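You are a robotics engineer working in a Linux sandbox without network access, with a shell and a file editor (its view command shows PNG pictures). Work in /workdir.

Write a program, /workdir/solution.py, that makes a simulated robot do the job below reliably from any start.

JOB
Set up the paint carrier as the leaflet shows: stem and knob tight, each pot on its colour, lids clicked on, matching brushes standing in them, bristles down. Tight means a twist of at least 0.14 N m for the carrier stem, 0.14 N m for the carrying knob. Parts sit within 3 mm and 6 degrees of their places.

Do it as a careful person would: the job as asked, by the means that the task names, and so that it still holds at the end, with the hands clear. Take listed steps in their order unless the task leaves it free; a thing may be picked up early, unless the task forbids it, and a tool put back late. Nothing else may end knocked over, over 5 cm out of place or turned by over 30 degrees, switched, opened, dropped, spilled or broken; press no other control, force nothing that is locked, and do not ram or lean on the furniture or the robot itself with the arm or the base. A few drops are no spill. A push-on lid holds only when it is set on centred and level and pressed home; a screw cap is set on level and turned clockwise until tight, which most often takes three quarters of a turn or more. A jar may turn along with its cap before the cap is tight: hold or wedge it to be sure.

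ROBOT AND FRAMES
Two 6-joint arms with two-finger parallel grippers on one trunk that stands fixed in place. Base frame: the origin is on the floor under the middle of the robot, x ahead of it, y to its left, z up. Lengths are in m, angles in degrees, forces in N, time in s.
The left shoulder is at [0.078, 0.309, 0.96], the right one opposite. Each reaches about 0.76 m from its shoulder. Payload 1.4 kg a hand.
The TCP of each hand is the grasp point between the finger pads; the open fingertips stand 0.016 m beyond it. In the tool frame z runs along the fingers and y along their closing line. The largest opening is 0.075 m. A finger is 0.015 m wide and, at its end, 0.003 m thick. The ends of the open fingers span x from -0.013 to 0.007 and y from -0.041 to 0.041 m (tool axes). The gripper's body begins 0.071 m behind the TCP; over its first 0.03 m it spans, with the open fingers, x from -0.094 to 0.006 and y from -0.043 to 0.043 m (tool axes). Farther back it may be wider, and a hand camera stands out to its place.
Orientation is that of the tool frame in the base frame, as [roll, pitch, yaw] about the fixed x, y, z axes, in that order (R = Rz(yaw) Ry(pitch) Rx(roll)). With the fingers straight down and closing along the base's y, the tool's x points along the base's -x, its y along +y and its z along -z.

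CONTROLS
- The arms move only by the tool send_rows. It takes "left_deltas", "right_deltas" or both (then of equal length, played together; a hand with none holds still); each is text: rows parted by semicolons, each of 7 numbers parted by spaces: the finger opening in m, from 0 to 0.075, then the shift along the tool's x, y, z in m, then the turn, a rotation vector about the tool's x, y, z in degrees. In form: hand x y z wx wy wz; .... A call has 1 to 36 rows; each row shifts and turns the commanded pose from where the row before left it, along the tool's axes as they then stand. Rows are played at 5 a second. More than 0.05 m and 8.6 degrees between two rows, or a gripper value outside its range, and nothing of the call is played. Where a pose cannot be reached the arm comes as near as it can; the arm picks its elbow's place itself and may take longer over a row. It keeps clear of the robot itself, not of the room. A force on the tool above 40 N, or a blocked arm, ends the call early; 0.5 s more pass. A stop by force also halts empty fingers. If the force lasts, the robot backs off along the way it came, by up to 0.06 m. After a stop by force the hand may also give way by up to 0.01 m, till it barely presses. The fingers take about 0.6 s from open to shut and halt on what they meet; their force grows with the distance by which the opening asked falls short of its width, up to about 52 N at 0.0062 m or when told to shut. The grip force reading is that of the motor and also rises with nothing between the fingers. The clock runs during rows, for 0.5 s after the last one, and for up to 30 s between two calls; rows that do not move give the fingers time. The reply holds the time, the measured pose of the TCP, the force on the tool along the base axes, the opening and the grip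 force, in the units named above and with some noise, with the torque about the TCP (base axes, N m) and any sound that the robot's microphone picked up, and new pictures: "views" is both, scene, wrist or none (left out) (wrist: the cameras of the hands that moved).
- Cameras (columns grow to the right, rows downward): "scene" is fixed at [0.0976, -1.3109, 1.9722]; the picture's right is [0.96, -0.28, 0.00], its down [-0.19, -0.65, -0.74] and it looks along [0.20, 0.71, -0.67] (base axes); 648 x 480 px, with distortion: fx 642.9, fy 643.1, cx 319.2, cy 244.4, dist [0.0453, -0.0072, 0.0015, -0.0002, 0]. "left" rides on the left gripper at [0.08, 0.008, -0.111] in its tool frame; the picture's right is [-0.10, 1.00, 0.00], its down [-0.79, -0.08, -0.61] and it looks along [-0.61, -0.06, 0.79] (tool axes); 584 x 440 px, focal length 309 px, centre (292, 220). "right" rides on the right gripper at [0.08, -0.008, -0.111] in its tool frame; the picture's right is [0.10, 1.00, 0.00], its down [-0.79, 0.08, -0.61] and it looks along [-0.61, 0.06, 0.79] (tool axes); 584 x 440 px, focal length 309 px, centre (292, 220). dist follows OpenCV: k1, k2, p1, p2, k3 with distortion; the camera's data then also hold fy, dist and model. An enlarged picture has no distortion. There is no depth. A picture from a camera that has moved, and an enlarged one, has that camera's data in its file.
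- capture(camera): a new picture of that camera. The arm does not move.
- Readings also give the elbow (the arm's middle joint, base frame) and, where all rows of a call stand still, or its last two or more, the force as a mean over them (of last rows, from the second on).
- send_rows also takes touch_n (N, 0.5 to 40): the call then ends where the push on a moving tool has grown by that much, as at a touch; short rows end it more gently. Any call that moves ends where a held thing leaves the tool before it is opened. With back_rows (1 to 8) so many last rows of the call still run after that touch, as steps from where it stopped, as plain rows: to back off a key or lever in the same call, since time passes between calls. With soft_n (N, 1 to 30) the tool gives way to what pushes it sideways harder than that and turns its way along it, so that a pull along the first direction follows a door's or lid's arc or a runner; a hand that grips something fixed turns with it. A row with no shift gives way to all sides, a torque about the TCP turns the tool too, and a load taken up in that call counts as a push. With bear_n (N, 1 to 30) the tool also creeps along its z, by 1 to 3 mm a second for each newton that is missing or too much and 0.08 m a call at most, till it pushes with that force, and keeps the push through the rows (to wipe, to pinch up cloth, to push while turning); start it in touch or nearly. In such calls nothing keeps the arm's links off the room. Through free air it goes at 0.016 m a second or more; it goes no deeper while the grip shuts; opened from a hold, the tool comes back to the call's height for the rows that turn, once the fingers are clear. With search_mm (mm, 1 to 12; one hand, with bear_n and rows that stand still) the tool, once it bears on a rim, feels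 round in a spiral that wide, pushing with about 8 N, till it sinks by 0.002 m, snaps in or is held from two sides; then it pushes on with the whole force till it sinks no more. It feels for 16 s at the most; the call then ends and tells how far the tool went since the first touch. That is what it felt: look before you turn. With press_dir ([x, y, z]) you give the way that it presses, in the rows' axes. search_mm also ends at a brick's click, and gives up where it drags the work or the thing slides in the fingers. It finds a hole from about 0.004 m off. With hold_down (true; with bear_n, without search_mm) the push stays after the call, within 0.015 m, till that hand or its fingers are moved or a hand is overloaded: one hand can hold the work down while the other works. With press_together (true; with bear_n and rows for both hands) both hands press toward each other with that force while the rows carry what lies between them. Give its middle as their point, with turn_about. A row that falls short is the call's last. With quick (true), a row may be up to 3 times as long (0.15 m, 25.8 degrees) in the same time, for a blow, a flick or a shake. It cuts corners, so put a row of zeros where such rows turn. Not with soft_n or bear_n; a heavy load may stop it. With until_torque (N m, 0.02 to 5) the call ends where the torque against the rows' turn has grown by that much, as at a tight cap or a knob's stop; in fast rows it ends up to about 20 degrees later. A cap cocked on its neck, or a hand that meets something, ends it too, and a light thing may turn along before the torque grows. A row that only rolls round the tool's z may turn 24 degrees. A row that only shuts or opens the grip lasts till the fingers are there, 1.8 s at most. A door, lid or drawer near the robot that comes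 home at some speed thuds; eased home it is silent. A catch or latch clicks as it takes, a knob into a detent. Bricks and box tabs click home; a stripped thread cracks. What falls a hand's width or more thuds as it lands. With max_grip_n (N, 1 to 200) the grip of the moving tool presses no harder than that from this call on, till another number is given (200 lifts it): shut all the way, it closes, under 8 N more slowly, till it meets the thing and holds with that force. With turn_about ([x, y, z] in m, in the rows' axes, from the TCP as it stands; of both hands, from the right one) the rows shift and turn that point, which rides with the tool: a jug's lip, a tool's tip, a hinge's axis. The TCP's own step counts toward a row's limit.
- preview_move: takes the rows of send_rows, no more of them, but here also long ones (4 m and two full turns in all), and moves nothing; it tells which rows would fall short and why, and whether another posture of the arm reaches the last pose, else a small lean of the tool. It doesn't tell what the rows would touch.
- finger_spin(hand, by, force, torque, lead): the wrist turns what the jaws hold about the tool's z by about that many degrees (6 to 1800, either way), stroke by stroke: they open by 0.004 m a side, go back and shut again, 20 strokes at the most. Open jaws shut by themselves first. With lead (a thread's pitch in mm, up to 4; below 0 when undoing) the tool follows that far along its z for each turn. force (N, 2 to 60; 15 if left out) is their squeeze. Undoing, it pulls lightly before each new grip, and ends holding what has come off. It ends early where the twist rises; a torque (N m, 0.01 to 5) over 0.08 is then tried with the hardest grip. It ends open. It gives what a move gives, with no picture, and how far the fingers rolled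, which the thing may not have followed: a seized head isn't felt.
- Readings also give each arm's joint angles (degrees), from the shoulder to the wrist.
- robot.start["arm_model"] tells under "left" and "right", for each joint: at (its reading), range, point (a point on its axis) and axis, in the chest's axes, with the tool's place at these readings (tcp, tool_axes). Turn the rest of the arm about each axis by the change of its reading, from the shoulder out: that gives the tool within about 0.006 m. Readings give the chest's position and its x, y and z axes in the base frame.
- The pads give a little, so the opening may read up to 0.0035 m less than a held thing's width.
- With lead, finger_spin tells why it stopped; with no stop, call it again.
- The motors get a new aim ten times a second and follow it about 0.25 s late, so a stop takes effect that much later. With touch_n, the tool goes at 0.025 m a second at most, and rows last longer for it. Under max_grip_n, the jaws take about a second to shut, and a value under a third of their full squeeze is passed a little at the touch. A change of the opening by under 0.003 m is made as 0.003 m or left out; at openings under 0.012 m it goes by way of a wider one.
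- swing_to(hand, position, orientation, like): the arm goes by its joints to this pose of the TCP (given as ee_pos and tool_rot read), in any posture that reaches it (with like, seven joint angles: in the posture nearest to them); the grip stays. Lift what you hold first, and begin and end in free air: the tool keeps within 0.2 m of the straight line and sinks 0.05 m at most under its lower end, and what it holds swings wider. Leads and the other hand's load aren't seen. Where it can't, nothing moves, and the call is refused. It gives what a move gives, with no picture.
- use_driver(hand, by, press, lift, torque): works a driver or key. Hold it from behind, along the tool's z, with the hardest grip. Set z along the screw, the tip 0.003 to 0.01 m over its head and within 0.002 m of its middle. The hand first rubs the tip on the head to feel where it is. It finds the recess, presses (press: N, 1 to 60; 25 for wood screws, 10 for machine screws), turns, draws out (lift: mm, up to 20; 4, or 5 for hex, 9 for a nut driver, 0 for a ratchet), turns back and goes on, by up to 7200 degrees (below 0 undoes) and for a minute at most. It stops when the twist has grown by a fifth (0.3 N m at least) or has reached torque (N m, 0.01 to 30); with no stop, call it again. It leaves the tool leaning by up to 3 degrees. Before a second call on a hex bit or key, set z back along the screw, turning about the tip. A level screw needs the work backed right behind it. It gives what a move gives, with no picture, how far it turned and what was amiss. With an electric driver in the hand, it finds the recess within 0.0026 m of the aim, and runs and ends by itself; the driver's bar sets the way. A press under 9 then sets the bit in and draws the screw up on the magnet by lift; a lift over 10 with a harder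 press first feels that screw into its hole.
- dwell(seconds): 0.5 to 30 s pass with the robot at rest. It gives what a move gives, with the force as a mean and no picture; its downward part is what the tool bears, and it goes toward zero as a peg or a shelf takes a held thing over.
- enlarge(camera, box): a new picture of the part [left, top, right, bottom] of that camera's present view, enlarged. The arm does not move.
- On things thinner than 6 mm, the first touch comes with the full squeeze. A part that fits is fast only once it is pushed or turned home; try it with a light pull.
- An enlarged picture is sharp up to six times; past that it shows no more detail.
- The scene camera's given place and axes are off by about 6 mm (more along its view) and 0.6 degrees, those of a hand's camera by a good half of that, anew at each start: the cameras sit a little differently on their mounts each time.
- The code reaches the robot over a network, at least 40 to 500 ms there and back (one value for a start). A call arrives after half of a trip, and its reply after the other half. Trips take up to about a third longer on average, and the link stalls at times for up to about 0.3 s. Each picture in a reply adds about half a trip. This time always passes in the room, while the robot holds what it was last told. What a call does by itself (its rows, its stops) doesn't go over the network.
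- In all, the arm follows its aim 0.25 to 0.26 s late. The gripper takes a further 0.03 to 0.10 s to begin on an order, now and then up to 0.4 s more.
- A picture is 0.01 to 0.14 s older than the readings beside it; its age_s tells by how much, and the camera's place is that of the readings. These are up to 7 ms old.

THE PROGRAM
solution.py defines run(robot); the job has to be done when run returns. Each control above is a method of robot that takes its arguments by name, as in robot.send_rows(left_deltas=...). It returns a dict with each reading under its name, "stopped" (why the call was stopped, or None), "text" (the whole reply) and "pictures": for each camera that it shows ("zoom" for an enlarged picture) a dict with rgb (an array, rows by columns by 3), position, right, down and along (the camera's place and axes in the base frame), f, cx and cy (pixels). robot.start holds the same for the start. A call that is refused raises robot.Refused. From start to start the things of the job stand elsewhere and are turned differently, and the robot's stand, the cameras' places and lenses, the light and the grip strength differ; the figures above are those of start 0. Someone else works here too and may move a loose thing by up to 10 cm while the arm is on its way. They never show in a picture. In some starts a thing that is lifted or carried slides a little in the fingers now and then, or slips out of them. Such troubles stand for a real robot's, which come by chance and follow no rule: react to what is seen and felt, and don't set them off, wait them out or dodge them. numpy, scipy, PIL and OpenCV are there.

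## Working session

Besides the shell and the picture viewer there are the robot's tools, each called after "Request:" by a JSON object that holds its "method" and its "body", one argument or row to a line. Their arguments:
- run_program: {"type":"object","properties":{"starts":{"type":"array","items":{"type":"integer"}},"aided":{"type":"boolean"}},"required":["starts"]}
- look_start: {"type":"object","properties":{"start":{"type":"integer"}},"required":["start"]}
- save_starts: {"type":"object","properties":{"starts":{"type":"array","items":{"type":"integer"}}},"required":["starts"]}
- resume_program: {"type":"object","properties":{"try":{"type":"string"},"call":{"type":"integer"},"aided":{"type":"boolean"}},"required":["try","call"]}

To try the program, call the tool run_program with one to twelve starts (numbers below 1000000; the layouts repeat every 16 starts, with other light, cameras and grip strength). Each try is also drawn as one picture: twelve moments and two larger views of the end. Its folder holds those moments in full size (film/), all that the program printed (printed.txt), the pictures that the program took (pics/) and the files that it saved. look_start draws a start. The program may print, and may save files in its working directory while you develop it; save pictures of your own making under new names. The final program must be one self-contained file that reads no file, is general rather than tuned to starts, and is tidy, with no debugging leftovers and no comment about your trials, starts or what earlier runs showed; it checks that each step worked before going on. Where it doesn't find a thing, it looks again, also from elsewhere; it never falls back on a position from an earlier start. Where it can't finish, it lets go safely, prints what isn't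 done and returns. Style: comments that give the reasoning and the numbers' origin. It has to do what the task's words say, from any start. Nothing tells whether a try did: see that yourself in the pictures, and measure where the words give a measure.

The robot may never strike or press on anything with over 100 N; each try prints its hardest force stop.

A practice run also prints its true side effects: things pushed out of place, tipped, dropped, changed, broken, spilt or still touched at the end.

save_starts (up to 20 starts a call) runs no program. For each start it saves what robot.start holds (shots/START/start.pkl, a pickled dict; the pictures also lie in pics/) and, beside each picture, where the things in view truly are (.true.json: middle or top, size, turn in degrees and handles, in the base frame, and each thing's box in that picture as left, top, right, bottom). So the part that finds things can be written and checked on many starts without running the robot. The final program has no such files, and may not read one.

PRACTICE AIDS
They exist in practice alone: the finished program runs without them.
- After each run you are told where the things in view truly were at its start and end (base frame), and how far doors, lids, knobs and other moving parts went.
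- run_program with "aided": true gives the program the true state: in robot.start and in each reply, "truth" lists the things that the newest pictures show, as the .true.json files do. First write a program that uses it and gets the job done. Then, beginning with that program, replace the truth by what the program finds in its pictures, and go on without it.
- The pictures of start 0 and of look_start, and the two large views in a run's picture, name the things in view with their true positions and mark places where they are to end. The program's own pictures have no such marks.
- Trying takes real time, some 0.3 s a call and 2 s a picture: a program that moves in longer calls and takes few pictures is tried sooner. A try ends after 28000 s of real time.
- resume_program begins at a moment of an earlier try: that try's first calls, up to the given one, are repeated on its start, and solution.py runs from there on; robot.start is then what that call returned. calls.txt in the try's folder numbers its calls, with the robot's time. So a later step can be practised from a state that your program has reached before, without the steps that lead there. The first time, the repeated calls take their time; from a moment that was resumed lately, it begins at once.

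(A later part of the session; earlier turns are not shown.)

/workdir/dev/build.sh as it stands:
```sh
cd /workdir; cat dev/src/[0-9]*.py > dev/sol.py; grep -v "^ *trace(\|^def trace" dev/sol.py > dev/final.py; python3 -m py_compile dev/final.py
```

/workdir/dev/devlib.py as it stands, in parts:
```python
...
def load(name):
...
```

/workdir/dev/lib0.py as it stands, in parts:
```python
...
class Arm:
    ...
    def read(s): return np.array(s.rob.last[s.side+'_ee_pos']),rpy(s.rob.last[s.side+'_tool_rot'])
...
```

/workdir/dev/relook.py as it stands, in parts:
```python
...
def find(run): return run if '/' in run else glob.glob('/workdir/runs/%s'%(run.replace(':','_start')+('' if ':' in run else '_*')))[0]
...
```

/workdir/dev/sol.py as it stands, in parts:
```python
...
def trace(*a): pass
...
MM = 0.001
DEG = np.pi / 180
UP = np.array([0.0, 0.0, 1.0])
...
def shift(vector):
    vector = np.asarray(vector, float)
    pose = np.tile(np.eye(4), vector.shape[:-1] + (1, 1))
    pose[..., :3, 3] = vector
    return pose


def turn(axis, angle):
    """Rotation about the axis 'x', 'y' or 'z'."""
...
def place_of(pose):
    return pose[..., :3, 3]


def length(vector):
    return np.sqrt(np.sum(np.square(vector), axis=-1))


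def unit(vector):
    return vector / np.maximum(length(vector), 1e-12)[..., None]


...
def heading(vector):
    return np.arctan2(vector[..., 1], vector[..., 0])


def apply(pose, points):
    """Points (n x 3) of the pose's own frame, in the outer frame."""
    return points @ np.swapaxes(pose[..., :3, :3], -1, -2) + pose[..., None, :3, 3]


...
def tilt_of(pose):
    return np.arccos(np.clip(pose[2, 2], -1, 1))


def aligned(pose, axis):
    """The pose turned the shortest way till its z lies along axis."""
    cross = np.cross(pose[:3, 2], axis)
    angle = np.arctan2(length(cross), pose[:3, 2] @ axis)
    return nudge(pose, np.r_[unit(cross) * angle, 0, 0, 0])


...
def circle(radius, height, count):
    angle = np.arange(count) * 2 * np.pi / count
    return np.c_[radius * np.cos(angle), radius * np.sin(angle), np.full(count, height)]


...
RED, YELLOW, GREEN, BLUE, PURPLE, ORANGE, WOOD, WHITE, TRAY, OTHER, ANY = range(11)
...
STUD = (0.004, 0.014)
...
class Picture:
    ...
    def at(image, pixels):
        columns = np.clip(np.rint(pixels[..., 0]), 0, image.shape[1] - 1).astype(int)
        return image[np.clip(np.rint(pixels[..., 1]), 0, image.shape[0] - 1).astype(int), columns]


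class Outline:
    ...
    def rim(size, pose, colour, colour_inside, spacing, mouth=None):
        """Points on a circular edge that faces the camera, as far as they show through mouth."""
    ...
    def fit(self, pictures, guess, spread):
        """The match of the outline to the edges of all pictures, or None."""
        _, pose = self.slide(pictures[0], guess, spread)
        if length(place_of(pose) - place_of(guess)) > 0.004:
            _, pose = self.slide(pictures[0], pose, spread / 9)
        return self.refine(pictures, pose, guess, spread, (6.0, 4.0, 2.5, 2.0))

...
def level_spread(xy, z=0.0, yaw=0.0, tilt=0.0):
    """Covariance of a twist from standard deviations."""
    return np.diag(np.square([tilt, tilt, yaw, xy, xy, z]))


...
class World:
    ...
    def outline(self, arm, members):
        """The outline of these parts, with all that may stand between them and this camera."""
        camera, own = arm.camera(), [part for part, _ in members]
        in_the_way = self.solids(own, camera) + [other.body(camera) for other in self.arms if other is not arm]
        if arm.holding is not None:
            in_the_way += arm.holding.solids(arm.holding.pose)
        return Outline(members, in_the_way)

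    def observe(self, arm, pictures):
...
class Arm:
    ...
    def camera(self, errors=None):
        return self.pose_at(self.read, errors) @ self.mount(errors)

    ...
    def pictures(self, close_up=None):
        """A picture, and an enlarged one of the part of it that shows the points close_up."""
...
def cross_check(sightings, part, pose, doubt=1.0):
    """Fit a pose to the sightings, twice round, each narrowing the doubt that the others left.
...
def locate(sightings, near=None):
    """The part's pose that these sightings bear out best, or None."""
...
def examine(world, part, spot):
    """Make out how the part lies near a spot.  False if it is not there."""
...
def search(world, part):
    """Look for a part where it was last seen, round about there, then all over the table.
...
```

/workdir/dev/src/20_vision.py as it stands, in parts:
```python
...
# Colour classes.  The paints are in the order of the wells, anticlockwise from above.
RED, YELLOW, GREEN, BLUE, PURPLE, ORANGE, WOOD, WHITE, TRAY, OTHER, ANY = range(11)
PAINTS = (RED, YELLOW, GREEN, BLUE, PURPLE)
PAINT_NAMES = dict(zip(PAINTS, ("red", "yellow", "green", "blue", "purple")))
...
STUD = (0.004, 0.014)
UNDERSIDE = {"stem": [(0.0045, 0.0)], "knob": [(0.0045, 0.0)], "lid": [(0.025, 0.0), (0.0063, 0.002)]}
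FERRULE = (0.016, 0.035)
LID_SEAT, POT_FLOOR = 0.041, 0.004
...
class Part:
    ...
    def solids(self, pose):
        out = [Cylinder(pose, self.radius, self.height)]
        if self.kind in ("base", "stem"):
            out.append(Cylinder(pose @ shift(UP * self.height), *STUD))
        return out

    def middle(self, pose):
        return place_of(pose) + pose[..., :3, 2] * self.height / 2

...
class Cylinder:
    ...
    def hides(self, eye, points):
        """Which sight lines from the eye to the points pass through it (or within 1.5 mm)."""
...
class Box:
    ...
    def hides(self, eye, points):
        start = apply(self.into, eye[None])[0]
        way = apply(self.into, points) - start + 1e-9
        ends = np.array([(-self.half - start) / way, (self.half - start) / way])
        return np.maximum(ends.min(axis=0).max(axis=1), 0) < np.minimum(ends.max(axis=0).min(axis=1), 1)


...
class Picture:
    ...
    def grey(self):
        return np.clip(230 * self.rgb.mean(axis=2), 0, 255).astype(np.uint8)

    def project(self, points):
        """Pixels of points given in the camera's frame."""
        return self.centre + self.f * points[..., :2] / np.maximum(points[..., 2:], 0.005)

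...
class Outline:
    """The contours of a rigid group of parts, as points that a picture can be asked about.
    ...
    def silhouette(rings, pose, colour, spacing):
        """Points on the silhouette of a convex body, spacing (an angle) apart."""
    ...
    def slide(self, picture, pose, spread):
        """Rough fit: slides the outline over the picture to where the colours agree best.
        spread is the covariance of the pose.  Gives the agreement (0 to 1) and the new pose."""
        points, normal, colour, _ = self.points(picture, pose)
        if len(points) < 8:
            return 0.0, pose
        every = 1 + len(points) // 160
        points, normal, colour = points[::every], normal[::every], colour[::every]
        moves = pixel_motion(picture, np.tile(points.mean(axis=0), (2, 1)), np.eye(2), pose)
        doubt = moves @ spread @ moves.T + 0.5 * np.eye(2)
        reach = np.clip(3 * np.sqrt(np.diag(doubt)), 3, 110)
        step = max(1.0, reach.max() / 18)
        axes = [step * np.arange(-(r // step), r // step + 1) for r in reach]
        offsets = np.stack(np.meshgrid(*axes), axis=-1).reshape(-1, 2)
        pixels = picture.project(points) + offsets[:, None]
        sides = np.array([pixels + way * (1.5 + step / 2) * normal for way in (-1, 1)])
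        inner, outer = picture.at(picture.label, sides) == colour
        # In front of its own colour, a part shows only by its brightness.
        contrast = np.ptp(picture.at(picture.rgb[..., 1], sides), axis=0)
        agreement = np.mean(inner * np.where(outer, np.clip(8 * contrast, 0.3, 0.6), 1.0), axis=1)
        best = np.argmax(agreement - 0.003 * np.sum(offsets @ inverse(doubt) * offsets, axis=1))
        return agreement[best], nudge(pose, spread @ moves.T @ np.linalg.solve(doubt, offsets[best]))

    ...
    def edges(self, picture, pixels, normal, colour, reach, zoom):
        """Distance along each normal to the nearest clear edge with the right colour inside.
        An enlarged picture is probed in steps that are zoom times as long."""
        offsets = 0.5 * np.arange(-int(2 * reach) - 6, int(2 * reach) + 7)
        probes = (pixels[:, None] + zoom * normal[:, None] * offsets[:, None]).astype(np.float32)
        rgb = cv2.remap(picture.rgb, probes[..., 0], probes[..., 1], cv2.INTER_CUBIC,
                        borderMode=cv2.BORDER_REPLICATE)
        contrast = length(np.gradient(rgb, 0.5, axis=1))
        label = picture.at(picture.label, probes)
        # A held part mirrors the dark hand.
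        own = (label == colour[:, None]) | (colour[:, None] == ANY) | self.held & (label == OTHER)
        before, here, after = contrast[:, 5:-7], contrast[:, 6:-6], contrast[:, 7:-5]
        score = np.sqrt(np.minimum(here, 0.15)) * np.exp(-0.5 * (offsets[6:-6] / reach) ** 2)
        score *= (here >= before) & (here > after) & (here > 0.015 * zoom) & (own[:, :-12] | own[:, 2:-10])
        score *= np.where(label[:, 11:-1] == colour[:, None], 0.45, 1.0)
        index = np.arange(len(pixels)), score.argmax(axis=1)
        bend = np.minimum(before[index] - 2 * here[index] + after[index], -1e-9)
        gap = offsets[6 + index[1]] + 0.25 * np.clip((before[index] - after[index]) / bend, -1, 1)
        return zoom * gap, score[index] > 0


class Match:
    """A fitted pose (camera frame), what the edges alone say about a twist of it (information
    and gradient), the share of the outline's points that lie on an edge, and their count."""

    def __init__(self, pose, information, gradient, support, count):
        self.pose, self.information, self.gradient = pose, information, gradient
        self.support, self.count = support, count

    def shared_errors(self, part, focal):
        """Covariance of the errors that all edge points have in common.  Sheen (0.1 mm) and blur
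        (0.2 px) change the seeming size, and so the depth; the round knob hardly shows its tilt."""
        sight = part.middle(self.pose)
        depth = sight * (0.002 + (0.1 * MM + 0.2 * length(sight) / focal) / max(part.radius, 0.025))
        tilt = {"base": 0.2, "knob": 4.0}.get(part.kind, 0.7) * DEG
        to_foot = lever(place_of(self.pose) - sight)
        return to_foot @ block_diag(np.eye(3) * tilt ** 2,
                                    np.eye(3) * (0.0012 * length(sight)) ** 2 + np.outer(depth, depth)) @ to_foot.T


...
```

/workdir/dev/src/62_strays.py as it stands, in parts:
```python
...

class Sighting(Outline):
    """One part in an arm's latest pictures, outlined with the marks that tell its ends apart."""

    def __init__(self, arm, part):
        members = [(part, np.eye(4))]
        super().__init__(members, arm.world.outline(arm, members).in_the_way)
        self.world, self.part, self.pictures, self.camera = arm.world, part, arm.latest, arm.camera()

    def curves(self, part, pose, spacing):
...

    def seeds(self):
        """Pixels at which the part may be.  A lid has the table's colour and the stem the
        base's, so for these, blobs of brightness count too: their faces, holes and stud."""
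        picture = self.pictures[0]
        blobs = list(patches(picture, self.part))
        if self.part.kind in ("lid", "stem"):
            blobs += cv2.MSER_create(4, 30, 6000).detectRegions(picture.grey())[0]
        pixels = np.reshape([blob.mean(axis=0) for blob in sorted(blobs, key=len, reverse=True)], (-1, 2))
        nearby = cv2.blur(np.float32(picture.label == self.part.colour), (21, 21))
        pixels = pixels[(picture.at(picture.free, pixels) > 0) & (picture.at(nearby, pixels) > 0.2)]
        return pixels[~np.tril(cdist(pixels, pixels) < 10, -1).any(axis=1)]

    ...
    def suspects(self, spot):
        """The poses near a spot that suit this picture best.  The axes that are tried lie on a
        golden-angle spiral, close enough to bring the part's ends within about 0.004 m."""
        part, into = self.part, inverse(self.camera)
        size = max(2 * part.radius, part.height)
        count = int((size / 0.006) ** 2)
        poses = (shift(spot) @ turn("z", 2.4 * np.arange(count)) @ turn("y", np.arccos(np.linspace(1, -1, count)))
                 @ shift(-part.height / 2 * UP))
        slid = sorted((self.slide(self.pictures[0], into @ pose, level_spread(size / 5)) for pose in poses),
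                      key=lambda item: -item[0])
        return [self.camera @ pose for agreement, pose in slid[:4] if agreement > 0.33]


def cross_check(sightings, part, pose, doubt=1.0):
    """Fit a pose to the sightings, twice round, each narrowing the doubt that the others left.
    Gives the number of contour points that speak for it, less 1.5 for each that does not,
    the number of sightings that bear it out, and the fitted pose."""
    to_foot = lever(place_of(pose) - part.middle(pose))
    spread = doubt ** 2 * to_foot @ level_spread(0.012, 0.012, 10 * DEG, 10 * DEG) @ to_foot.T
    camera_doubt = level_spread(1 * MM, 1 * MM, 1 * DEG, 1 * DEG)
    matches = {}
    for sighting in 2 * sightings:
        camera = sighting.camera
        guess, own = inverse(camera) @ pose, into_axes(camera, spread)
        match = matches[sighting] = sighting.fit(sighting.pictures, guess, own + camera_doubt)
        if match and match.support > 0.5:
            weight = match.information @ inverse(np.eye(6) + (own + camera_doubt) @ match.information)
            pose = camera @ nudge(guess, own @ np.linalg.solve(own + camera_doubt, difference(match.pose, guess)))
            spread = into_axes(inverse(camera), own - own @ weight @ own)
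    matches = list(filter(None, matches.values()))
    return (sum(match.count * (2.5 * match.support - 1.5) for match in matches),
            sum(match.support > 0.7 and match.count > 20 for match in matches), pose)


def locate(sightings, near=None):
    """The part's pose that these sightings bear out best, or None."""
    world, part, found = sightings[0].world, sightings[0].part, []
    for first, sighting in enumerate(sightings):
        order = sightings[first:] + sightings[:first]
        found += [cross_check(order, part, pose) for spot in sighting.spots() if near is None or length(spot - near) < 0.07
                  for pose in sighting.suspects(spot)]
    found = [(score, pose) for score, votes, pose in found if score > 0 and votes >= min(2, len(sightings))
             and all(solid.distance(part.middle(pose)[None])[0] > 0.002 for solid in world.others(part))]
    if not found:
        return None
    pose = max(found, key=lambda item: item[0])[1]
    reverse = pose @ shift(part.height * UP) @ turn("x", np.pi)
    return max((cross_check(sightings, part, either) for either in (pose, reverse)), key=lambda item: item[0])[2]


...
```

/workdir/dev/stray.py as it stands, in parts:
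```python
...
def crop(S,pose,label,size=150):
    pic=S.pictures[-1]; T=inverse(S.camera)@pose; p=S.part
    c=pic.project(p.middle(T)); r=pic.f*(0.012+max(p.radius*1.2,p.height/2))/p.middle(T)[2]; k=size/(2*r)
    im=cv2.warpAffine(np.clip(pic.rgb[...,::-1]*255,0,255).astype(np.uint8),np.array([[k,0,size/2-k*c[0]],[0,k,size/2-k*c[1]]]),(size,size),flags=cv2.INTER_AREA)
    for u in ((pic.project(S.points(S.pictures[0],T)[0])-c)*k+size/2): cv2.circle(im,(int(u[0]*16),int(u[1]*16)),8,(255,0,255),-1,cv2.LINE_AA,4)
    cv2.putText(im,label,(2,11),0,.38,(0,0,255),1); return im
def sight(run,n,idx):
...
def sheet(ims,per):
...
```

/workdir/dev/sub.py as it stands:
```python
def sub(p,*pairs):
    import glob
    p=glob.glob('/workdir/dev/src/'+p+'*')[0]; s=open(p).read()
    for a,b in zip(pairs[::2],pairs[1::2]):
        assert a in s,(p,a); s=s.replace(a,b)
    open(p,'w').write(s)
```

Request:
{"method": "run_program", "body": {
  "starts": [6,11,2,12],
  "aided": true
}}

```text
start 6: the program ran to its end; ended at 964 s after 441 calls; force stops 0; side effects: none; picture: runs/029_start6/film.png
truly, at the start (base frame, m): carrier base middle [0.387, -0.114, 0.761], turned -161.0 degrees; red pot middle [0.545, 0.276, 0.771], turned -90.0 degrees; red stubby brush middle [0.502, -0.361, 0.756], turned -86.0 degrees; yellow pot middle [0.44, 0.104, 0.771], turned -90.0 degrees; yellow stubby brush middle [0.508, -0.457, 0.756], turned -86.0 degrees; green pot middle [0.56, 0.093, 0.771], turned -61.0 degrees; green stubby brush middle [0.498, -0.313, 0.756], turned -86.0 degrees; blue pot middle [0.44, 0.276, 0.771], turned -90.0 degrees; blue stubby brush middle [0.505, -0.409, 0.756], turned -86.0 degrees; purple pot middle [0.729, 0.158,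 0.767], turned 137.0 degrees; purple stubby brush middle [0.511, -0.505, 0.756], turned -86.0 degrees; funnel lid middle [0.335, 0.276, 0.752], turned 90.0 degrees; funnel lid middle [0.335, 0.19, 0.752], turned 90.0 degrees; funnel lid middle [0.335, 0.104, 0.752], turned 90.0 degrees; funnel lid middle [0.338, -0.334, 0.752], turned 94.0 degrees; funnel lid middle [0.325, -0.443, 0.752], turned -10.0 degrees
truly, at the end (base frame, m): carrier base middle [0.387, -0.114, 0.761], turned -161.0 degrees; red pot middle [0.52, 0.16, 0.771], turned -104.0 degrees; red stubby brush middle [0.502, -0.362, 0.756], turned -86.0 degrees; yellow pot middle [0.409, 0.099, 0.771], turned -82.0 degrees; yellow stubby brush middle [0.508, -0.457, 0.756], turned -86.0 degrees; green pot middle [0.501, -0.023, 0.767], turned -140.0 degrees; green stubby brush middle [0.498, -0.314, 0.756], turned -86.0 degrees; blue pot middle [0.44, 0.276, 0.771], turned -90.0 degrees; blue stubby brush middle [0.469, -0.218, 0.746], turned -87.0 degrees; purple pot middle [0.729, 0.158, 0.767], turned 137.0 degrees; purple stubby brush middle [0.522, -0.494, 0.754], turned -74.0 degrees; funnel lid middle [0.376, 0.184, 0.752], turned -55.0 degrees; funnel lid middle [0.367, 0.037, 0.757], turned -93.0 degrees; funnel lid middle [0.339, 0.008, 0.76], turned 96.0 degrees; funnel lid middle [0.338, -0.335, 0.752], turned 94.0 degrees; carrier stem middle [0.452, 0.105, 0.758], turned -4.0 degrees

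start 11: the program ran to its end; ended at 835 s after 420 calls; force stops 0; side effects: none; picture: runs/029_start11/film.png
truly, at the start (base frame, m): carrier base middle [0.498, -0.008, 0.761], turned -105.0 degrees; red pot middle [0.558, 0.402, 0.771], turned 105.0 degrees; red stubby brush middle [0.554, -0.254, 0.756], turned -88.0 degrees; yellow pot middle [0.493, 0.231, 0.771], turned -89.0 degrees; yellow stubby brush middle [0.557, -0.35, 0.756], turned -88.0 degrees; green pot middle [0.562, 0.286, 0.771], turned -159.0 degrees; green stubby brush middle [0.552, -0.207, 0.756], turned -88.0 degrees; blue pot middle [0.489, 0.403, 0.771], turned -89.0 degrees; blue stubby brush middle [0.555, -0.302, 0.756], turned -88.0 degrees; purple pot middle [0.566, 0.21, 0.771], turned 14.0 degrees; purple stubby brush middle [0.559, -0.398, 0.756], turned -88.0 degrees; funnel lid middle [0.384, 0.4, 0.752], turned 91.0 degrees; funnel lid middle [0.386, 0.314, 0.752], turned 91.0 degrees; funnel lid middle [0.388, 0.228, 0.752], turned 91.0 degrees; funnel lid middle [0.391, -0.222, 0.752], turned 92.0 degrees; funnel lid middle [0.394, -0.308, 0.752], turned 92.0 degrees
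truly, at the end (base frame, m): carrier base middle [0.498, -0.008, 0.761], turned -105.0 degrees; red pot middle [0.455, 0.118, 0.764], turned 111.0 degrees; red stubby brush middle [0.556, -0.251, 0.756], turned -87.0 degrees; yellow pot middle [0.486, 0.232, 0.771], turned -96.0 degrees; yellow stubby brush middle [0.561, -0.346, 0.756], turned -87.0 degrees; green pot middle [0.592, 0.033, 0.792], turned -50.0 degrees; green stubby brush middle [0.554, -0.203, 0.756], turned -87.0 degrees; blue pot middle [0.489, 0.403, 0.771], turned -89.0 degrees; blue stubby brush middle [0.599, -0.137, 0.746], turned 79.0 degrees; purple pot middle [0.568, 0.207, 0.771], turned 14.0 degrees; purple stubby brush middle [0.516, -0.002, 0.774], turned -122.0 degrees; funnel lid middle [0.437, 0.324, 0.761], turned 79.0 degrees; funnel lid middle [0.396, 0.311, 0.752], turned 91.0 degrees; funnel lid middle [0.363, 0.263, 0.752], turned 80.0 degrees; funnel lid middle [0.394, -0.221, 0.752], turned 93.0 degrees; funnel lid middle [0.438, -0.185, 0.758], turned -172.0 degrees

start 2: the program ran to its end; ended at 934 s after 438 calls; force stops 0; side effects: none; picture: runs/029_start2/film.png
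truly, at the start (base frame, m): carrier base middle [0.471, -0.069, 0.761], turned -83.0 degrees; red pot middle [0.545, 0.326, 0.771], turned -90.0 degrees; red stubby brush middle [0.509, -0.311, 0.756], turned -87.0 degrees; yellow pot middle [0.44, 0.154, 0.771], turned -90.0 degrees; yellow stubby brush middle [0.515, -0.406, 0.756], turned -87.0 degrees; green pot middle [0.645, 0.169, 0.767], turned -123.0 degrees; green stubby brush middle [0.507, -0.263, 0.756], turned -87.0 degrees; blue pot middle [0.44, 0.326, 0.771], turned -90.0 degrees; blue stubby brush middle [0.512, -0.359, 0.756], turned -87.0 degrees; purple pot middle [0.661, 0.26, 0.767], turned 161.0 degrees; purple stubby brush middle [0.518, -0.454, 0.756], turned -87.0 degrees; funnel lid middle [0.335, 0.326, 0.752], turned 90.0 degrees; funnel lid middle [0.335, 0.24, 0.752], turned 90.0 degrees; funnel lid middle [0.335, 0.154, 0.752], turned 90.0 degrees; funnel lid middle [0.346, -0.282, 0.752], turned 93.0 degrees; funnel lid middle [0.351, -0.368, 0.752], turned 93.0 degrees
truly, at the end (base frame, m): carrier base middle [0.471, -0.07, 0.761], turned -83.0 degrees; red pot middle [0.515, 0.066, 0.764], turned 169.0 degrees; red stubby brush middle [0.509, -0.31, 0.756], turned -86.0 degrees; yellow pot middle [0.536, -0.074, 0.792], turned -95.0 degrees; yellow stubby brush middle [0.515, -0.406, 0.756], turned -87.0 degrees; green pot middle [0.645, 0.169, 0.767], turned -123.0 degrees; green stubby brush middle [0.507, -0.261, 0.756], turned -87.0 degrees; blue pot middle [0.44, 0.326, 0.771], turned -90.0 degrees; blue stubby brush middle [0.504, -0.156, 0.773], turned 174.0 degrees; purple pot middle [0.661, 0.26, 0.767], turned 161.0 degrees; purple stubby brush middle [0.545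, -0.332, 0.75], turned -61.0 degrees; funnel lid middle [0.443, 0.001, 0.785], turned 43.0 degrees; funnel lid middle [0.418, 0.15, 0.752], turned 72.0 degrees; funnel lid middle [0.402, -0.011, 0.776], turned 73.0 degrees; funnel lid middle [0.354, -0.196, 0.748], turned -174.0 degrees; funnel lid middle [0.351, -0.367, 0.752], turned 93.0 degrees

start 12: the program ran to its end; ended at 835 s after 427 calls; force stops 0; side effects: none; picture: runs/029_start12/film.png
truly, at the start (base frame, m): carrier base middle [0.513, -0.118, 0.761], turned 18.0 degrees; red pot middle [0.563, 0.273, 0.771], turned -158.0 degrees; red stubby brush middle [0.558, -0.375, 0.756], turned -93.0 degrees; yellow pot middle [0.483, 0.098, 0.771], turned -91.0 degrees; yellow stubby brush middle [0.553, -0.471, 0.756], turned -93.0 degrees; green pot middle [0.559, 0.127, 0.771], turned 38.0 degrees; green stubby brush middle [0.56, -0.327, 0.756], turned -93.0 degrees; blue pot middle [0.485, 0.27, 0.771], turned -91.0 degrees; blue stubby brush middle [0.555, -0.423, 0.756], turned -93.0 degrees; purple stubby brush middle [0.55, -0.519, 0.756], turned -93.0 degrees; funnel lid middle [0.38, 0.271, 0.752], turned 89.0 degrees; funnel lid middle [0.379, 0.185, 0.752], turned 89.0 degrees; funnel lid middle [0.378, 0.099, 0.752], turned 89.0 degrees; funnel lid middle [0.399, -0.329, 0.752], turned 87.0 degrees; funnel lid middle [0.425, -0.429, 0.752], turned -166.0 degrees; carrier stem middle [0.484, 0.184, 0.793], turned 89.0 degrees
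truly, at the end (base frame, m):
```

```bash
cd /workdir; for s in 6 11 2 12; do echo == $s; grep "examine\|TRUTH\|SETB\|Error\|END" runs/029_start$s/notes.txt | sed 's/array//g; s/ [0-9]*s\]//; s/\[ *0\.[0-9]* *-\?0\.[0-9]* *-\?0\.[0-9]* *\] (/(/; s/\([0-9][0-9]\)\.[0-9]*/\1/g' | tr -s ' ' | tr -d '()[]' | awk '/TRUTH/{$1="";printf " | %s",$0;next}{printf "\n%s",$0}'; echo; done
```

```text
== 6

99 examine stem  0.41 -0.18 0.04 None
114 examine stem 0.36 0.01 0.07 None
128 examine stem 453, 96, 18, 0.08, 1. , 0.  |  TRUTH
159 examine knob  408, -382, 19, -0.05, 0.01, 1.  |  TRUTH
190 examine red pot 521, 158, 31, -0., 0., 1. |  TRUTH 0.52, 0.16, 0.771, 0
221 examine yellow pot 408, 96 , 30,  0., -0., 1. |  TRUTH 0.408, 0.098, 0.771, 0
253 examine green pot 502, -25, 26, -0., 0., 1. |  TRUTH 0.501, -0.023, 0.767, 0
285 examine lid 355 , 76 , 19, -0.33, 0.41, -0.85 |  TRUTH 0.354, 0.08, 0.764, 149
318 examine lid 340, 4.27, 17, -0.14, -0.44, 0.89 |  TRUTH 0.367, 0.037, 0.757, 20
348 examine lid 379 , 181, 6.14,  0.04, -0.02, -1.  |  TRUTH 0.376, 0.184, 0.752, 180
380 examine lid  414, -185, 32, -0., -0., 1. |  TRUTH 0.413, -0.182, 0.776, 0
410 examine blue brush  469, -222, 3.59, -1. , -0.05, 0.02 |  TRUTH 0.469, -0.218, 0.746, 90
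440 examine purple brush  519 , -500, 12 , -0.95, -0.3 , 0.07 |  TRUTH 0.522, -0.494, 0.754, 85
441 END real 832
== 11

99 examine stem 565, 256, 18,  0.99, 0.12, -0.01 |  TRUTH
135 examine knob  445, -368, 18, -0.05, -0.01, 1.  |  TRUTH
168 examine red pot 460, 115, 23, -0.95, -0.31, -0.  |  TRUTH 0.456, 0.112, 0.764, 90
198 examine yellow pot 491, 236, 30, -0., -0., 1. |  TRUTH 0.486, 0.232, 0.771, 0
228 examine green pot 601, 35 , 48, 0.75, 0.66, 0.01 |  TRUTH 0.592, 0.033, 0.792, 90
258 examine lid 399, 312, 8.13, -0., 0., 1. |  TRUTH 0.394, 0.309, 0.752, 0
290 examine lid 368 , 265, 7.75,  0., -0., 1. |  TRUTH 0.363, 0.263, 0.752, 0
320 examine lid 442, 328, 17, 0.31, 0.1 , 0.94 |  TRUTH 0.437, 0.324, 0.761, 20
352 examine lid  447, -184, 14,  0. , 0.22, -0.98 |  TRUTH 0.438, -0.185, 0.758, 167
383 examine blue brush  608, -134, 1.99, -0.98, 0.2 , -0.02 |  TRUTH 0.599, -0.137, 0.746, 90
419 examine purple brush 522, -0.24, 32, -0.85, 0.53, -0.  |  TRUTH 0.516, -0.002, 0.774, 90
420 END real 727
== 2

95 examine stem 451, 235, 46,  0.01, -0.01, 1.  |  TRUTH
128 examine knob  502, -287, 24, -0.24, -0.42, 0.87 |  TRUTH
160 examine red pot 520, 67, 23, -0.18, -0.98, 0.  |  TRUTH 0.515, 0.066, 0.764, 90
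195 examine yellow pot 541, -72, 51, -1. , 0.08, -0.  |  TRUTH 0.536, -0.074, 0.792, 90
227 examine lid 409, -6.65, 32, -0. , -0.01, 1.  |  TRUTH 0.403, -0.011, 0.776, 0
260 examine lid 0.46 0.18 0.12 None
278 examine lid 450, 0.88, 42, 0.31, 0.11, 0.94 |  TRUTH 0.443, 0.001, 0.785, 20
309 examine lid 426, 152, 8.27, -0., -0., 1. |  TRUTH 0.418, 0.15, 0.752, 0
340 examine lid  362, -194, 3.04,  0. , -0.02, -1.  |  TRUTH 0.354, -0.196, 0.748, 180
406 SETBACK the blue brush is nowhere to be seen
437 examine purple brush  553, -332, 9.91, -0.87, -0.49, 0.02 |  TRUTH 0.545, -0.332, 0.75, 90
438 END real 778
== 12

111 examine stem 644, 18, 15,  0.98, -0.19, -0.01 |  TRUTH
142 examine knob  462, -401, 24, -0.55, -0.84, 0.03 |  TRUTH
175 examine red pot 599, 199, 30,  0., -0., 1. |  TRUTH 0.597, 0.201, 0.771, 0
208 examine yellow pot 533, 24, 34 , -0.01, -0.47, 0.88 |  TRUTH 0.533, 0.026, 0.774, 28
239 examine green pot 533, -65 , 45, -0.12, -0.8 , 0.58 |  TRUTH 0.532, -0.063, 0.786, 55
272 examine lid 414, -24, 4.04,  0.01, -0.01, -1.  |  TRUTH 0.411, -0.024, 0.748, 180
303 examine lid 573, 71 , -0.78, 0.13, 0. , 0.99 |  TRUTH 0.56, 0.077, 0.752, 180
336 examine lid 406, -29, 6.45, 0.09, 0.2 , 0.98 |  TRUTH
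367 examine lid  527, -252, 5.62, -0.01, 0. , 1.  |  TRUTH
397 examine blue brush  579, -298, 9.98, -1. , 0.09, -0.  |  TRUTH
426 examine purple brush  549, -444, 5.87, -0.99, 0.15, -0.02 |  TRUTH
427 END real 703
```

```bash
cd /workdir; cat > dev/exam.py <<'E'
# exam.py RUN n ... : repeats the examine() that ended at call n; draws crops, prints the scores of both ways round
import sys,re; sys.path.insert(0,'/workdir/dev')
from stray import *
def views(run,e):
    N=open(run+'/notes.txt').read().split('\n'); looks=[int(l.split()[3]) for l in N if '] look' in l]
    l=[l for l in N if l.startswith('[%d '%e) and 'examine' in l][0]; name=re.search(r'examine (.*?) \[',l)[1]; spot=np.array(l.split('[')[2].split(']')[0].split(),float)
    ns=[n for n in looks if n<=e][-4:]; W0=load(run+'/w/%04d.pkl'%ns[0]); idx=[i for i,p in enumerate(W0.parts) if str(p)==name and p.state=='lost'][0]
    return ns,[sight(run,n,idx) for n in ns],spot
if __name__=='__main__':
  ims=[]
  for arg in sys.argv[1:]:
    if ':' in arg: run=find(arg); continue
    ns,S,spot=views(run,int(arg)); p=S[0].part; pose=locate(S,spot)
    if pose is None: print(arg,None); pose=shift(spot-p.height/2*UP)
    else: print(arg,p,(p.middle(pose)/MM).round(),pose[:3,2],[np.round(cross_check(S,p,q)[:2]) for q in (pose,pose@shift(p.height*UP)@turn('x',np.pi))],flush=True)
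    ims+=[crop(s,pose,'%s'%arg,200) for s in S]
  sheet(ims,8)
E
timeout 570 python3 dev/exam.py 029:6 128 029:11 99 168 228 029:2 128 160 195 029:12 111 142 239 303 336 367 272
```

```text
128 stem [453.  96.  18.] [0.08 1.   0.  ] [array([513.,   4.]), array([406.,   4.])]
99 stem [565. 256.  19.] [ 0.99  0.12 -0.01] [array([150.,   3.]), array([132.,   2.])]
168 red pot [461. 116.  23.] [-0.95 -0.31 -0.  ] [array([1184.,    4.]), array([840.,   4.])]
228 green pot [602.  35.  49.] [0.75 0.66 0.01] [array([565.,   4.]), array([535.,   4.])]
128 knob [ 503. -287.   24.] [-0.24 -0.42  0.87] [array([463.,   4.]), array([260.,   4.])]
160 red pot [520.  68.  24.] [-0.18 -0.98  0.  ] [array([724.,   4.]), array([719.,   4.])]
195 yellow pot [542. -73.  52.] [-1.    0.08 -0.  ] [array([780.,   4.]), array([592.,   4.])]
111 stem [644.  19.  16.] [ 0.98 -0.19 -0.01] [array([570.,   4.]), array([458.,   4.])]
142 knob [ 463. -402.   24.] [-0.55 -0.84  0.03] [array([514.,   4.]), array([424.,   4.])]
239 green pot [533. -66.  46.] [-0.12 -0.8   0.58] [array([756.,   4.]), array([546.,   4.])]
303 lid [573.  71.  -1.] [ 0.13 -0.    0.99] [array([-314.,    1.]), array([111.,   1.])]
336 lid [460.  11.   3.] [ 0.02 -0.03 -1.  ] [array([366.,   3.]), array([140.,   1.])]
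367 lid [ 527. -252.    6.] [-0.01  0.    1.  ] [array([404.,   3.]), array([-50.,   0.])]
272 lid [415. -24.   4.] [ 0.01 -0.01 -1.  ] [array([917.,   4.]), array([255.,   3.])]
```

View /workdir/dev/m.png

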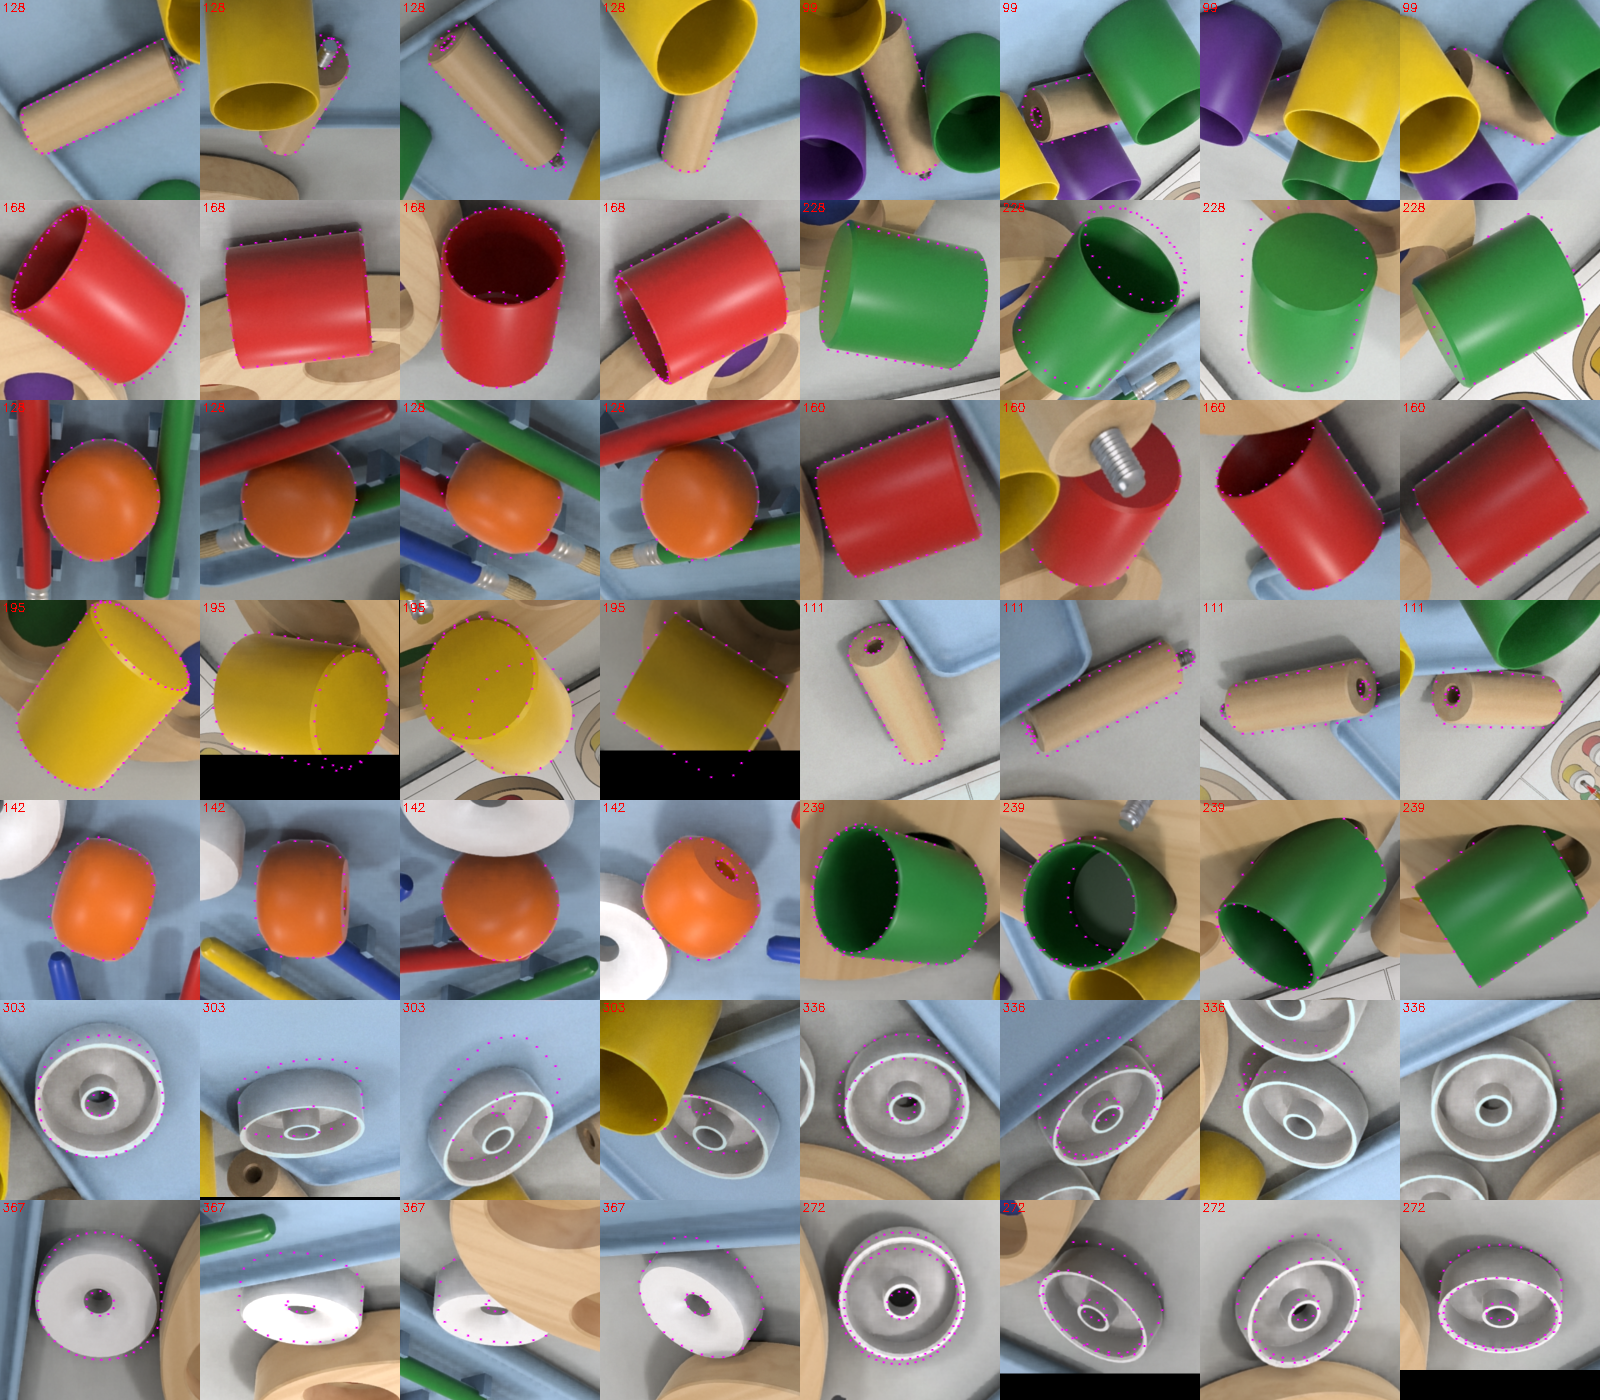

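```bash
cd /workdir; python3 - <<'E'
import sys; sys.path.insert(0,'/workdir/dev')
from devlib import *
L=pickle.load(open('/workdir/runs/029_start12/log.pkl','rb'))
print([(n,len(x.get('truth',[]))) for n,(k,a,x) in enumerate(L) if k=='capture' and n>295][:14])
print([(t['name'],t['centre'],t['tilt']) for t in [x for k,a,x in L if x.get('truth')][-1]['truth'] if 'lid' in t['name']])
E
```

```text
[(296, 16), (299, 16), (302, 16), (306, 16), (309, 16), (314, 16), (323, 0), (326, 0), (329, 0), (332, 0), (335, 0), (339, 0), (342, 0), (346, 0)]
[('funnel lid', [0.56, 0.077, 0.752], 180), ('funnel lid', [0.506, -0.004, 0.84], 1), ('funnel lid', [0.411, -0.024, 0.748], 180), ('funnel lid', [0.398, -0.329, 0.752], 0), ('funnel lid', [0.425, -0.429, 0.752], 0)]
```

```bash
cd /workdir; python3 - <<'E'
import sys,re; sys.path.insert(0,'/workdir/dev')
from sub import sub
sub('20','''OTHER, ANY = range(11)
''','''OTHER, GREY = range(11)
# Which classes pass for which colour.  Metal, or white in the shade, may be any grey.
PASSES = np.eye(11, dtype=bool)
PASSES[GREY, [WHITE, TRAY, OTHER]] = True
''','''UNDERSIDE = {"stem": [(0.0045, 0.0)], "knob": [(0.0045, 0.0)], "lid": [(0.025, 0.0), (0.0063, 0.002)]}
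''','''UNDERSIDE_RINGS = {"stem": [0.0047], "knob": [0.0047], "pot": [0.0228], "lid": [0.0271, 0.025, 0.0078, 0.0063]}
''','''        own = (label == colour[:, None]) | (colour[:, None] == ANY) | self.held & (label == OTHER)''','''        own = PASSES[colour[:, None], label] | self.held & (label == OTHER)''',
'''        inner, outer = picture.at(picture.label, sides) == colour
''','''        inner, outer = PASSES[colour, picture.at(picture.label, sides)]
''','''class Match:''','''class StrayOutline(Outline):
    """The outline of a part that may lie anyhow, with the marks that tell its two ends apart."""

    def curves(self, part, pose, spacing):
        curves = list(super().curves(part, pose, spacing))
        curves += [self.rim((radius, 0.0), pose @ turn("x", np.pi), part.colour, False, spacing)
                   for radius in UNDERSIDE_RINGS.get(part.kind, ())]
        if part.kind == "stem":
            stud = self.silhouette([(STUD[0], part.height), (STUD[0], part.height + STUD[1])], pose, GREY, spacing)
            shown = ~part.solids(pose)[0].hides(np.zeros(3), stud[0])
            curves.append([column[shown] for column in stud])
        return [(points, outward, np.where(colour == WHITE, GREY, colour)) for points, outward, colour in curves]


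class Match:''')
sub('30','''        return Outline(members, in_the_way)
''','''        orderly = own[0] in self.sought or own[0].state == "fitted"
        return (Outline if orderly else StrayOutline)(members, in_the_way)
''')
s=open('/workdir/dev/src/62_strays.py').read()
a=s.index('class Sighting'); b=s.index('    def seeds')
s=s[:a]+'''class Sighting:
    """One part in an arm's latest pictures."""

    def __init__(self, arm, part):
        self.world, self.part, self.pictures, self.camera = arm.world, part, arm.latest, arm.camera()
        self.outline = arm.world.outline(arm, [(part, np.eye(4))])

    def evidence(self, match):
        """The contour points that speak for a match, less 1.5 for each that does not.  A pot's
        ends have the same outline, but its bottom is evenly lit and its mouth is not."""
        points = match.count * (2.5 * match.support - 1.5)
        if self.part.kind == "pot" and unit(place_of(match.pose)) @ match.pose[:3, 2] > 0.25:
            picture, ring = self.pictures[0], apply(match.pose, circle(0.017, 0, 36))
            ring = ring[picture.at(picture.free, picture.project(ring)) > 0]
            for solid in self.outline.in_the_way:
                ring = ring[~solid.hides(np.zeros(3), ring)]
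            if len(ring) > 18:
                dark, light = np.percentile(picture.at(picture.grey(), picture.project(ring)), [15, 85])
                trace("plain", dark / light)
                points += match.count * (0.5 if dark > 0.85 * light else -0.5)
        return points

'''+s[b:]
open('/workdir/dev/src/62_strays.py','w').write(s)
sub('62','self.slide(','self.outline.slide(','sighting.fit(','sighting.outline.fit(','level_spread(1 * MM, 1 * MM, 1 * DEG, 1 * DEG)','level_spread(1.5 * MM, 1.5 * MM, 1 * DEG, 1 * DEG)',
'''    Gives the number of contour points that speak for it, less 1.5 for each that does not,
    the number of sightings that bear it out, and the fitted pose."""''','''    Gives the evidence for it, the number of sightings that bear it out, and the fitted pose."""''',
'''    matches = list(filter(None, matches.values()))
    return (sum(match.count * (2.5 * match.support - 1.5) for match in matches),
            sum(match.support > 0.7 and match.count > 20 for match in matches), pose)''','''    return (sum(sighting.evidence(match) for sighting, match in matches.items() if match),
            sum(match.support > 0.7 and match.count > 20 for match in matches.values() if match), pose)''',
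'''    pose = max(found, key=lambda item: item[0])[1]
    reverse = pose @ shift(part.height * UP) @ turn("x", np.pi)
    return max((cross_check(sightings, part, either) for either in (pose, reverse)), key=lambda item: item[0])[2]''','''    best = max(found, key=lambda item: item[0])
    reverse = best[2] @ shift(part.height * UP) @ turn("x", np.pi)
    found = [best] + [cross_check(sightings, part, either, 0.3) for either in (best[2], reverse)]
    return max(found, key=lambda item: item[0])[2]''','[(score, pose) for score, votes, pose in found','[(score, votes, pose) for score, votes, pose in found')
sub('../stray','S.points(','S.outline.points(')
sub('../exam','''if __name__=='__main__':
''','''if __name__=='__main__':
  P=[]; sol.trace=lambda *a:P.append(round(float(a[1]),2)) if a[0]=='plain' else 0
''','cross_check(S,p,q)','cross_check(S,p,q,.3)',',flush=True)',',P,flush=True)','''    if pose is None: print''','''    P.clear()
    if pose is None: print''')
E
sh dev/build.sh; (timeout 570 python3 dev/exam.py 029:11 168 228 029:2 160 195 029:12 239 208 111 029:6 128 029:11 99 > /tmp/s1.txt; cp dev/m.png /tmp/m1.png) & timeout 570 python3 dev/exam.py 029:12 303 336 367 272 029:6 285 348; cp dev/m.png /tmp/m2.png; wait; cat /tmp/s1.txt
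```

```text
303 None
336 lid [466.  15.   4.] [0.46 0.14 0.88] [array([-87.,   1.]), array([-100.,    0.])] []
367 lid [ 528. -251.    5.] [-0.01  0.01  1.  ] [array([552.,   4.]), array([-119.,    0.])] []
272 lid [415. -24.   2.] [-0.01 -0.03 -1.  ] [array([1472.,    4.]), array([196.,   2.])] []
285 lid [354.  77.  22.] [-0.35  0.4  -0.85] [array([1406.,    4.]), array([534.,   4.])] []
348 lid [379. 182.   6.] [-0.01  0.01 -1.  ] [array([1549.,    4.]), array([270.,   3.])] []
168 red pot [461. 116.  23.] [-0.95 -0.31 -0.  ] [array([1169.,    4.]), array([364.,   4.])] [0.54, 0.61]
228 green pot [601.  34.  49.] [-0.76 -0.65 -0.01] [array([348.,   4.]), array([304.,   2.])] [0.19, 0.78]
160 red pot [520.  67.  23.] [-0.19 -0.98  0.01] [array([717.,   4.]), array([591.,   4.])] [0.54]
195 yellow pot [542. -73.  51.] [-1.    0.07  0.01] [array([836.,   4.]), array([-75.,   3.])] [0.83, 0.77, 0.73]
239 green pot [534. -65.  46.] [-0.13 -0.81  0.57] [array([808.,   4.]), array([50.,  4.])] [0.22, 0.25, 0.33]
208 yellow pot [534.  25.  34.] [-0.01 -0.47  0.88] [array([1082.,    4.]), array([426.,   4.])] [0.52, 0.58]
111 stem [645.  19.  16.] [ 0.98 -0.19 -0.01] [array([543.,   4.]), array([327.,   3.])] []
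128 stem [455.  96.  17.] [ 0.11  0.99 -0.02] [array([495.,   4.]), array([378.,   4.])] []
99 stem [566. 256.  19.] [-0.99 -0.12  0.01] [array([146.,   2.]), array([144.,   2.])] []
```

```bash
cd /workdir; cat > /tmp/a.py <<'E'
import sys,re; sys.path.insert(0,'/workdir/dev')
from exam import *
sol.trace=lambda *a:0
for r,es in (('029:6',(190,221,253)),('029:11',(168,198,228)),('029:2',(160,195)),('029:12',(175,208,239))):
    run=find(r); N=open(run+'/notes.txt').read().split('\n')
    for e in es:
        ns,S,spot=views(run,e); p=S[0].part
        v=np.array(re.findall(r'-?\d+\.\d*',[l for l in N if l.startswith('[%d '%e) and 'examine' in l][0].split('(array')[1]),float)
        pose=aligned(shift(v[:3]*MM),unit(v[3:])*(-1 if e==195 else 1))@shift(-p.height/2*UP); out=[]
        for s in S:
            m=s.outline.fit(s.pictures,inverse(s.camera)@pose,level_spread(.002,.002,.02,.02))
            if not m: continue
            T=m.pose; eye=place_of(inverse(T)); pic=s.pictures[0]
            for z,name in ((0,'B'),(p.height,'m')):
                c=(eye[2]-z)/length(eye)*(1 if z else -1)
                if c>.25:
                    g=pic.at(pic.grey(),pic.project(apply(T,circle(.017,z,36)))); u=heading(eye)+np.linspace(-.9,.9,9)
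                    w=pic.at(pic.grey(),pic.project(apply(T,np.c_[.024*np.cos(u),.024*np.sin(u),u*0+.027])))
                    rim=pic.at(pic.grey(),pic.project(apply(T,circle(.017,z,36)))).astype(float); A=np.c_[np.ones(36),circle(1,0,36)[:,:2]]; res=rim-A@np.linalg.lstsq(A,rim,rcond=None)[0]
                    out.append('%s(%.1f) %.2f %.2f %.3f'%(name,c,np.percentile(g,15)/np.percentile(g,85),np.median(g)/np.median(w),res.std()/rim.mean()))
        print(e,p,round(tilt_of(pose)/DEG),' | '.join(out))
E
python3 /tmp/a.py
```

```text
190 red pot 0 m(0.7) 0.43 0.47 0.160 | m(0.3) 0.65 0.72 0.138 | m(0.3) 0.63 0.69 0.164 | m(0.5) 0.42 0.61 0.087
221 yellow pot 0 m(0.7) 0.53 0.59 0.105 | m(0.4) 0.63 0.77 0.057 | m(0.7) 0.43 0.60 0.037 | m(0.7) 0.62 0.54 0.112
253 green pot 0 m(0.7) 0.22 0.38 0.121 | m(0.3) 0.41 0.65 0.158 | m(0.5) 0.40 0.55 0.113 | m(0.3) 0.51 0.73 0.132
168 red pot 90 m(0.3) 0.56 0.43 0.076 | m(0.7) 0.61 0.27 0.086
198 yellow pot 0 m(0.7) 0.46 0.52 0.095 | m(0.4) 0.65 0.72 0.076 | m(0.4) 0.57 0.70 0.043 | m(0.5) 0.57 0.64 0.060
228 green pot 89 m(0.5) 0.19 0.23 0.209 | B(0.8) 0.78 0.62 0.021
160 red pot 90 B(0.7) 0.46 1.16 0.183 | m(0.4) 0.14 0.29 0.506
195 yellow pot 90 B(0.3) 0.84 0.97 0.018 | B(0.6) 0.77 1.02 0.020 | B(0.9) 0.73 0.68 0.026
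175 red pot 0 m(0.7) 0.48 0.41 0.140 | m(0.3) 0.57 0.60 0.141 | m(0.3) 0.50 0.69 0.168 | m(0.4) 0.58 0.63 0.091
208 yellow pot 28 m(0.5) 0.48 0.60 0.068 | m(0.3) 0.58 0.66 0.059
239 green pot 54 m(0.6) 0.24 0.26 0.177 | m(0.8) 0.25 0.42 0.303 | m(0.4) 0.32 0.44 0.154
```

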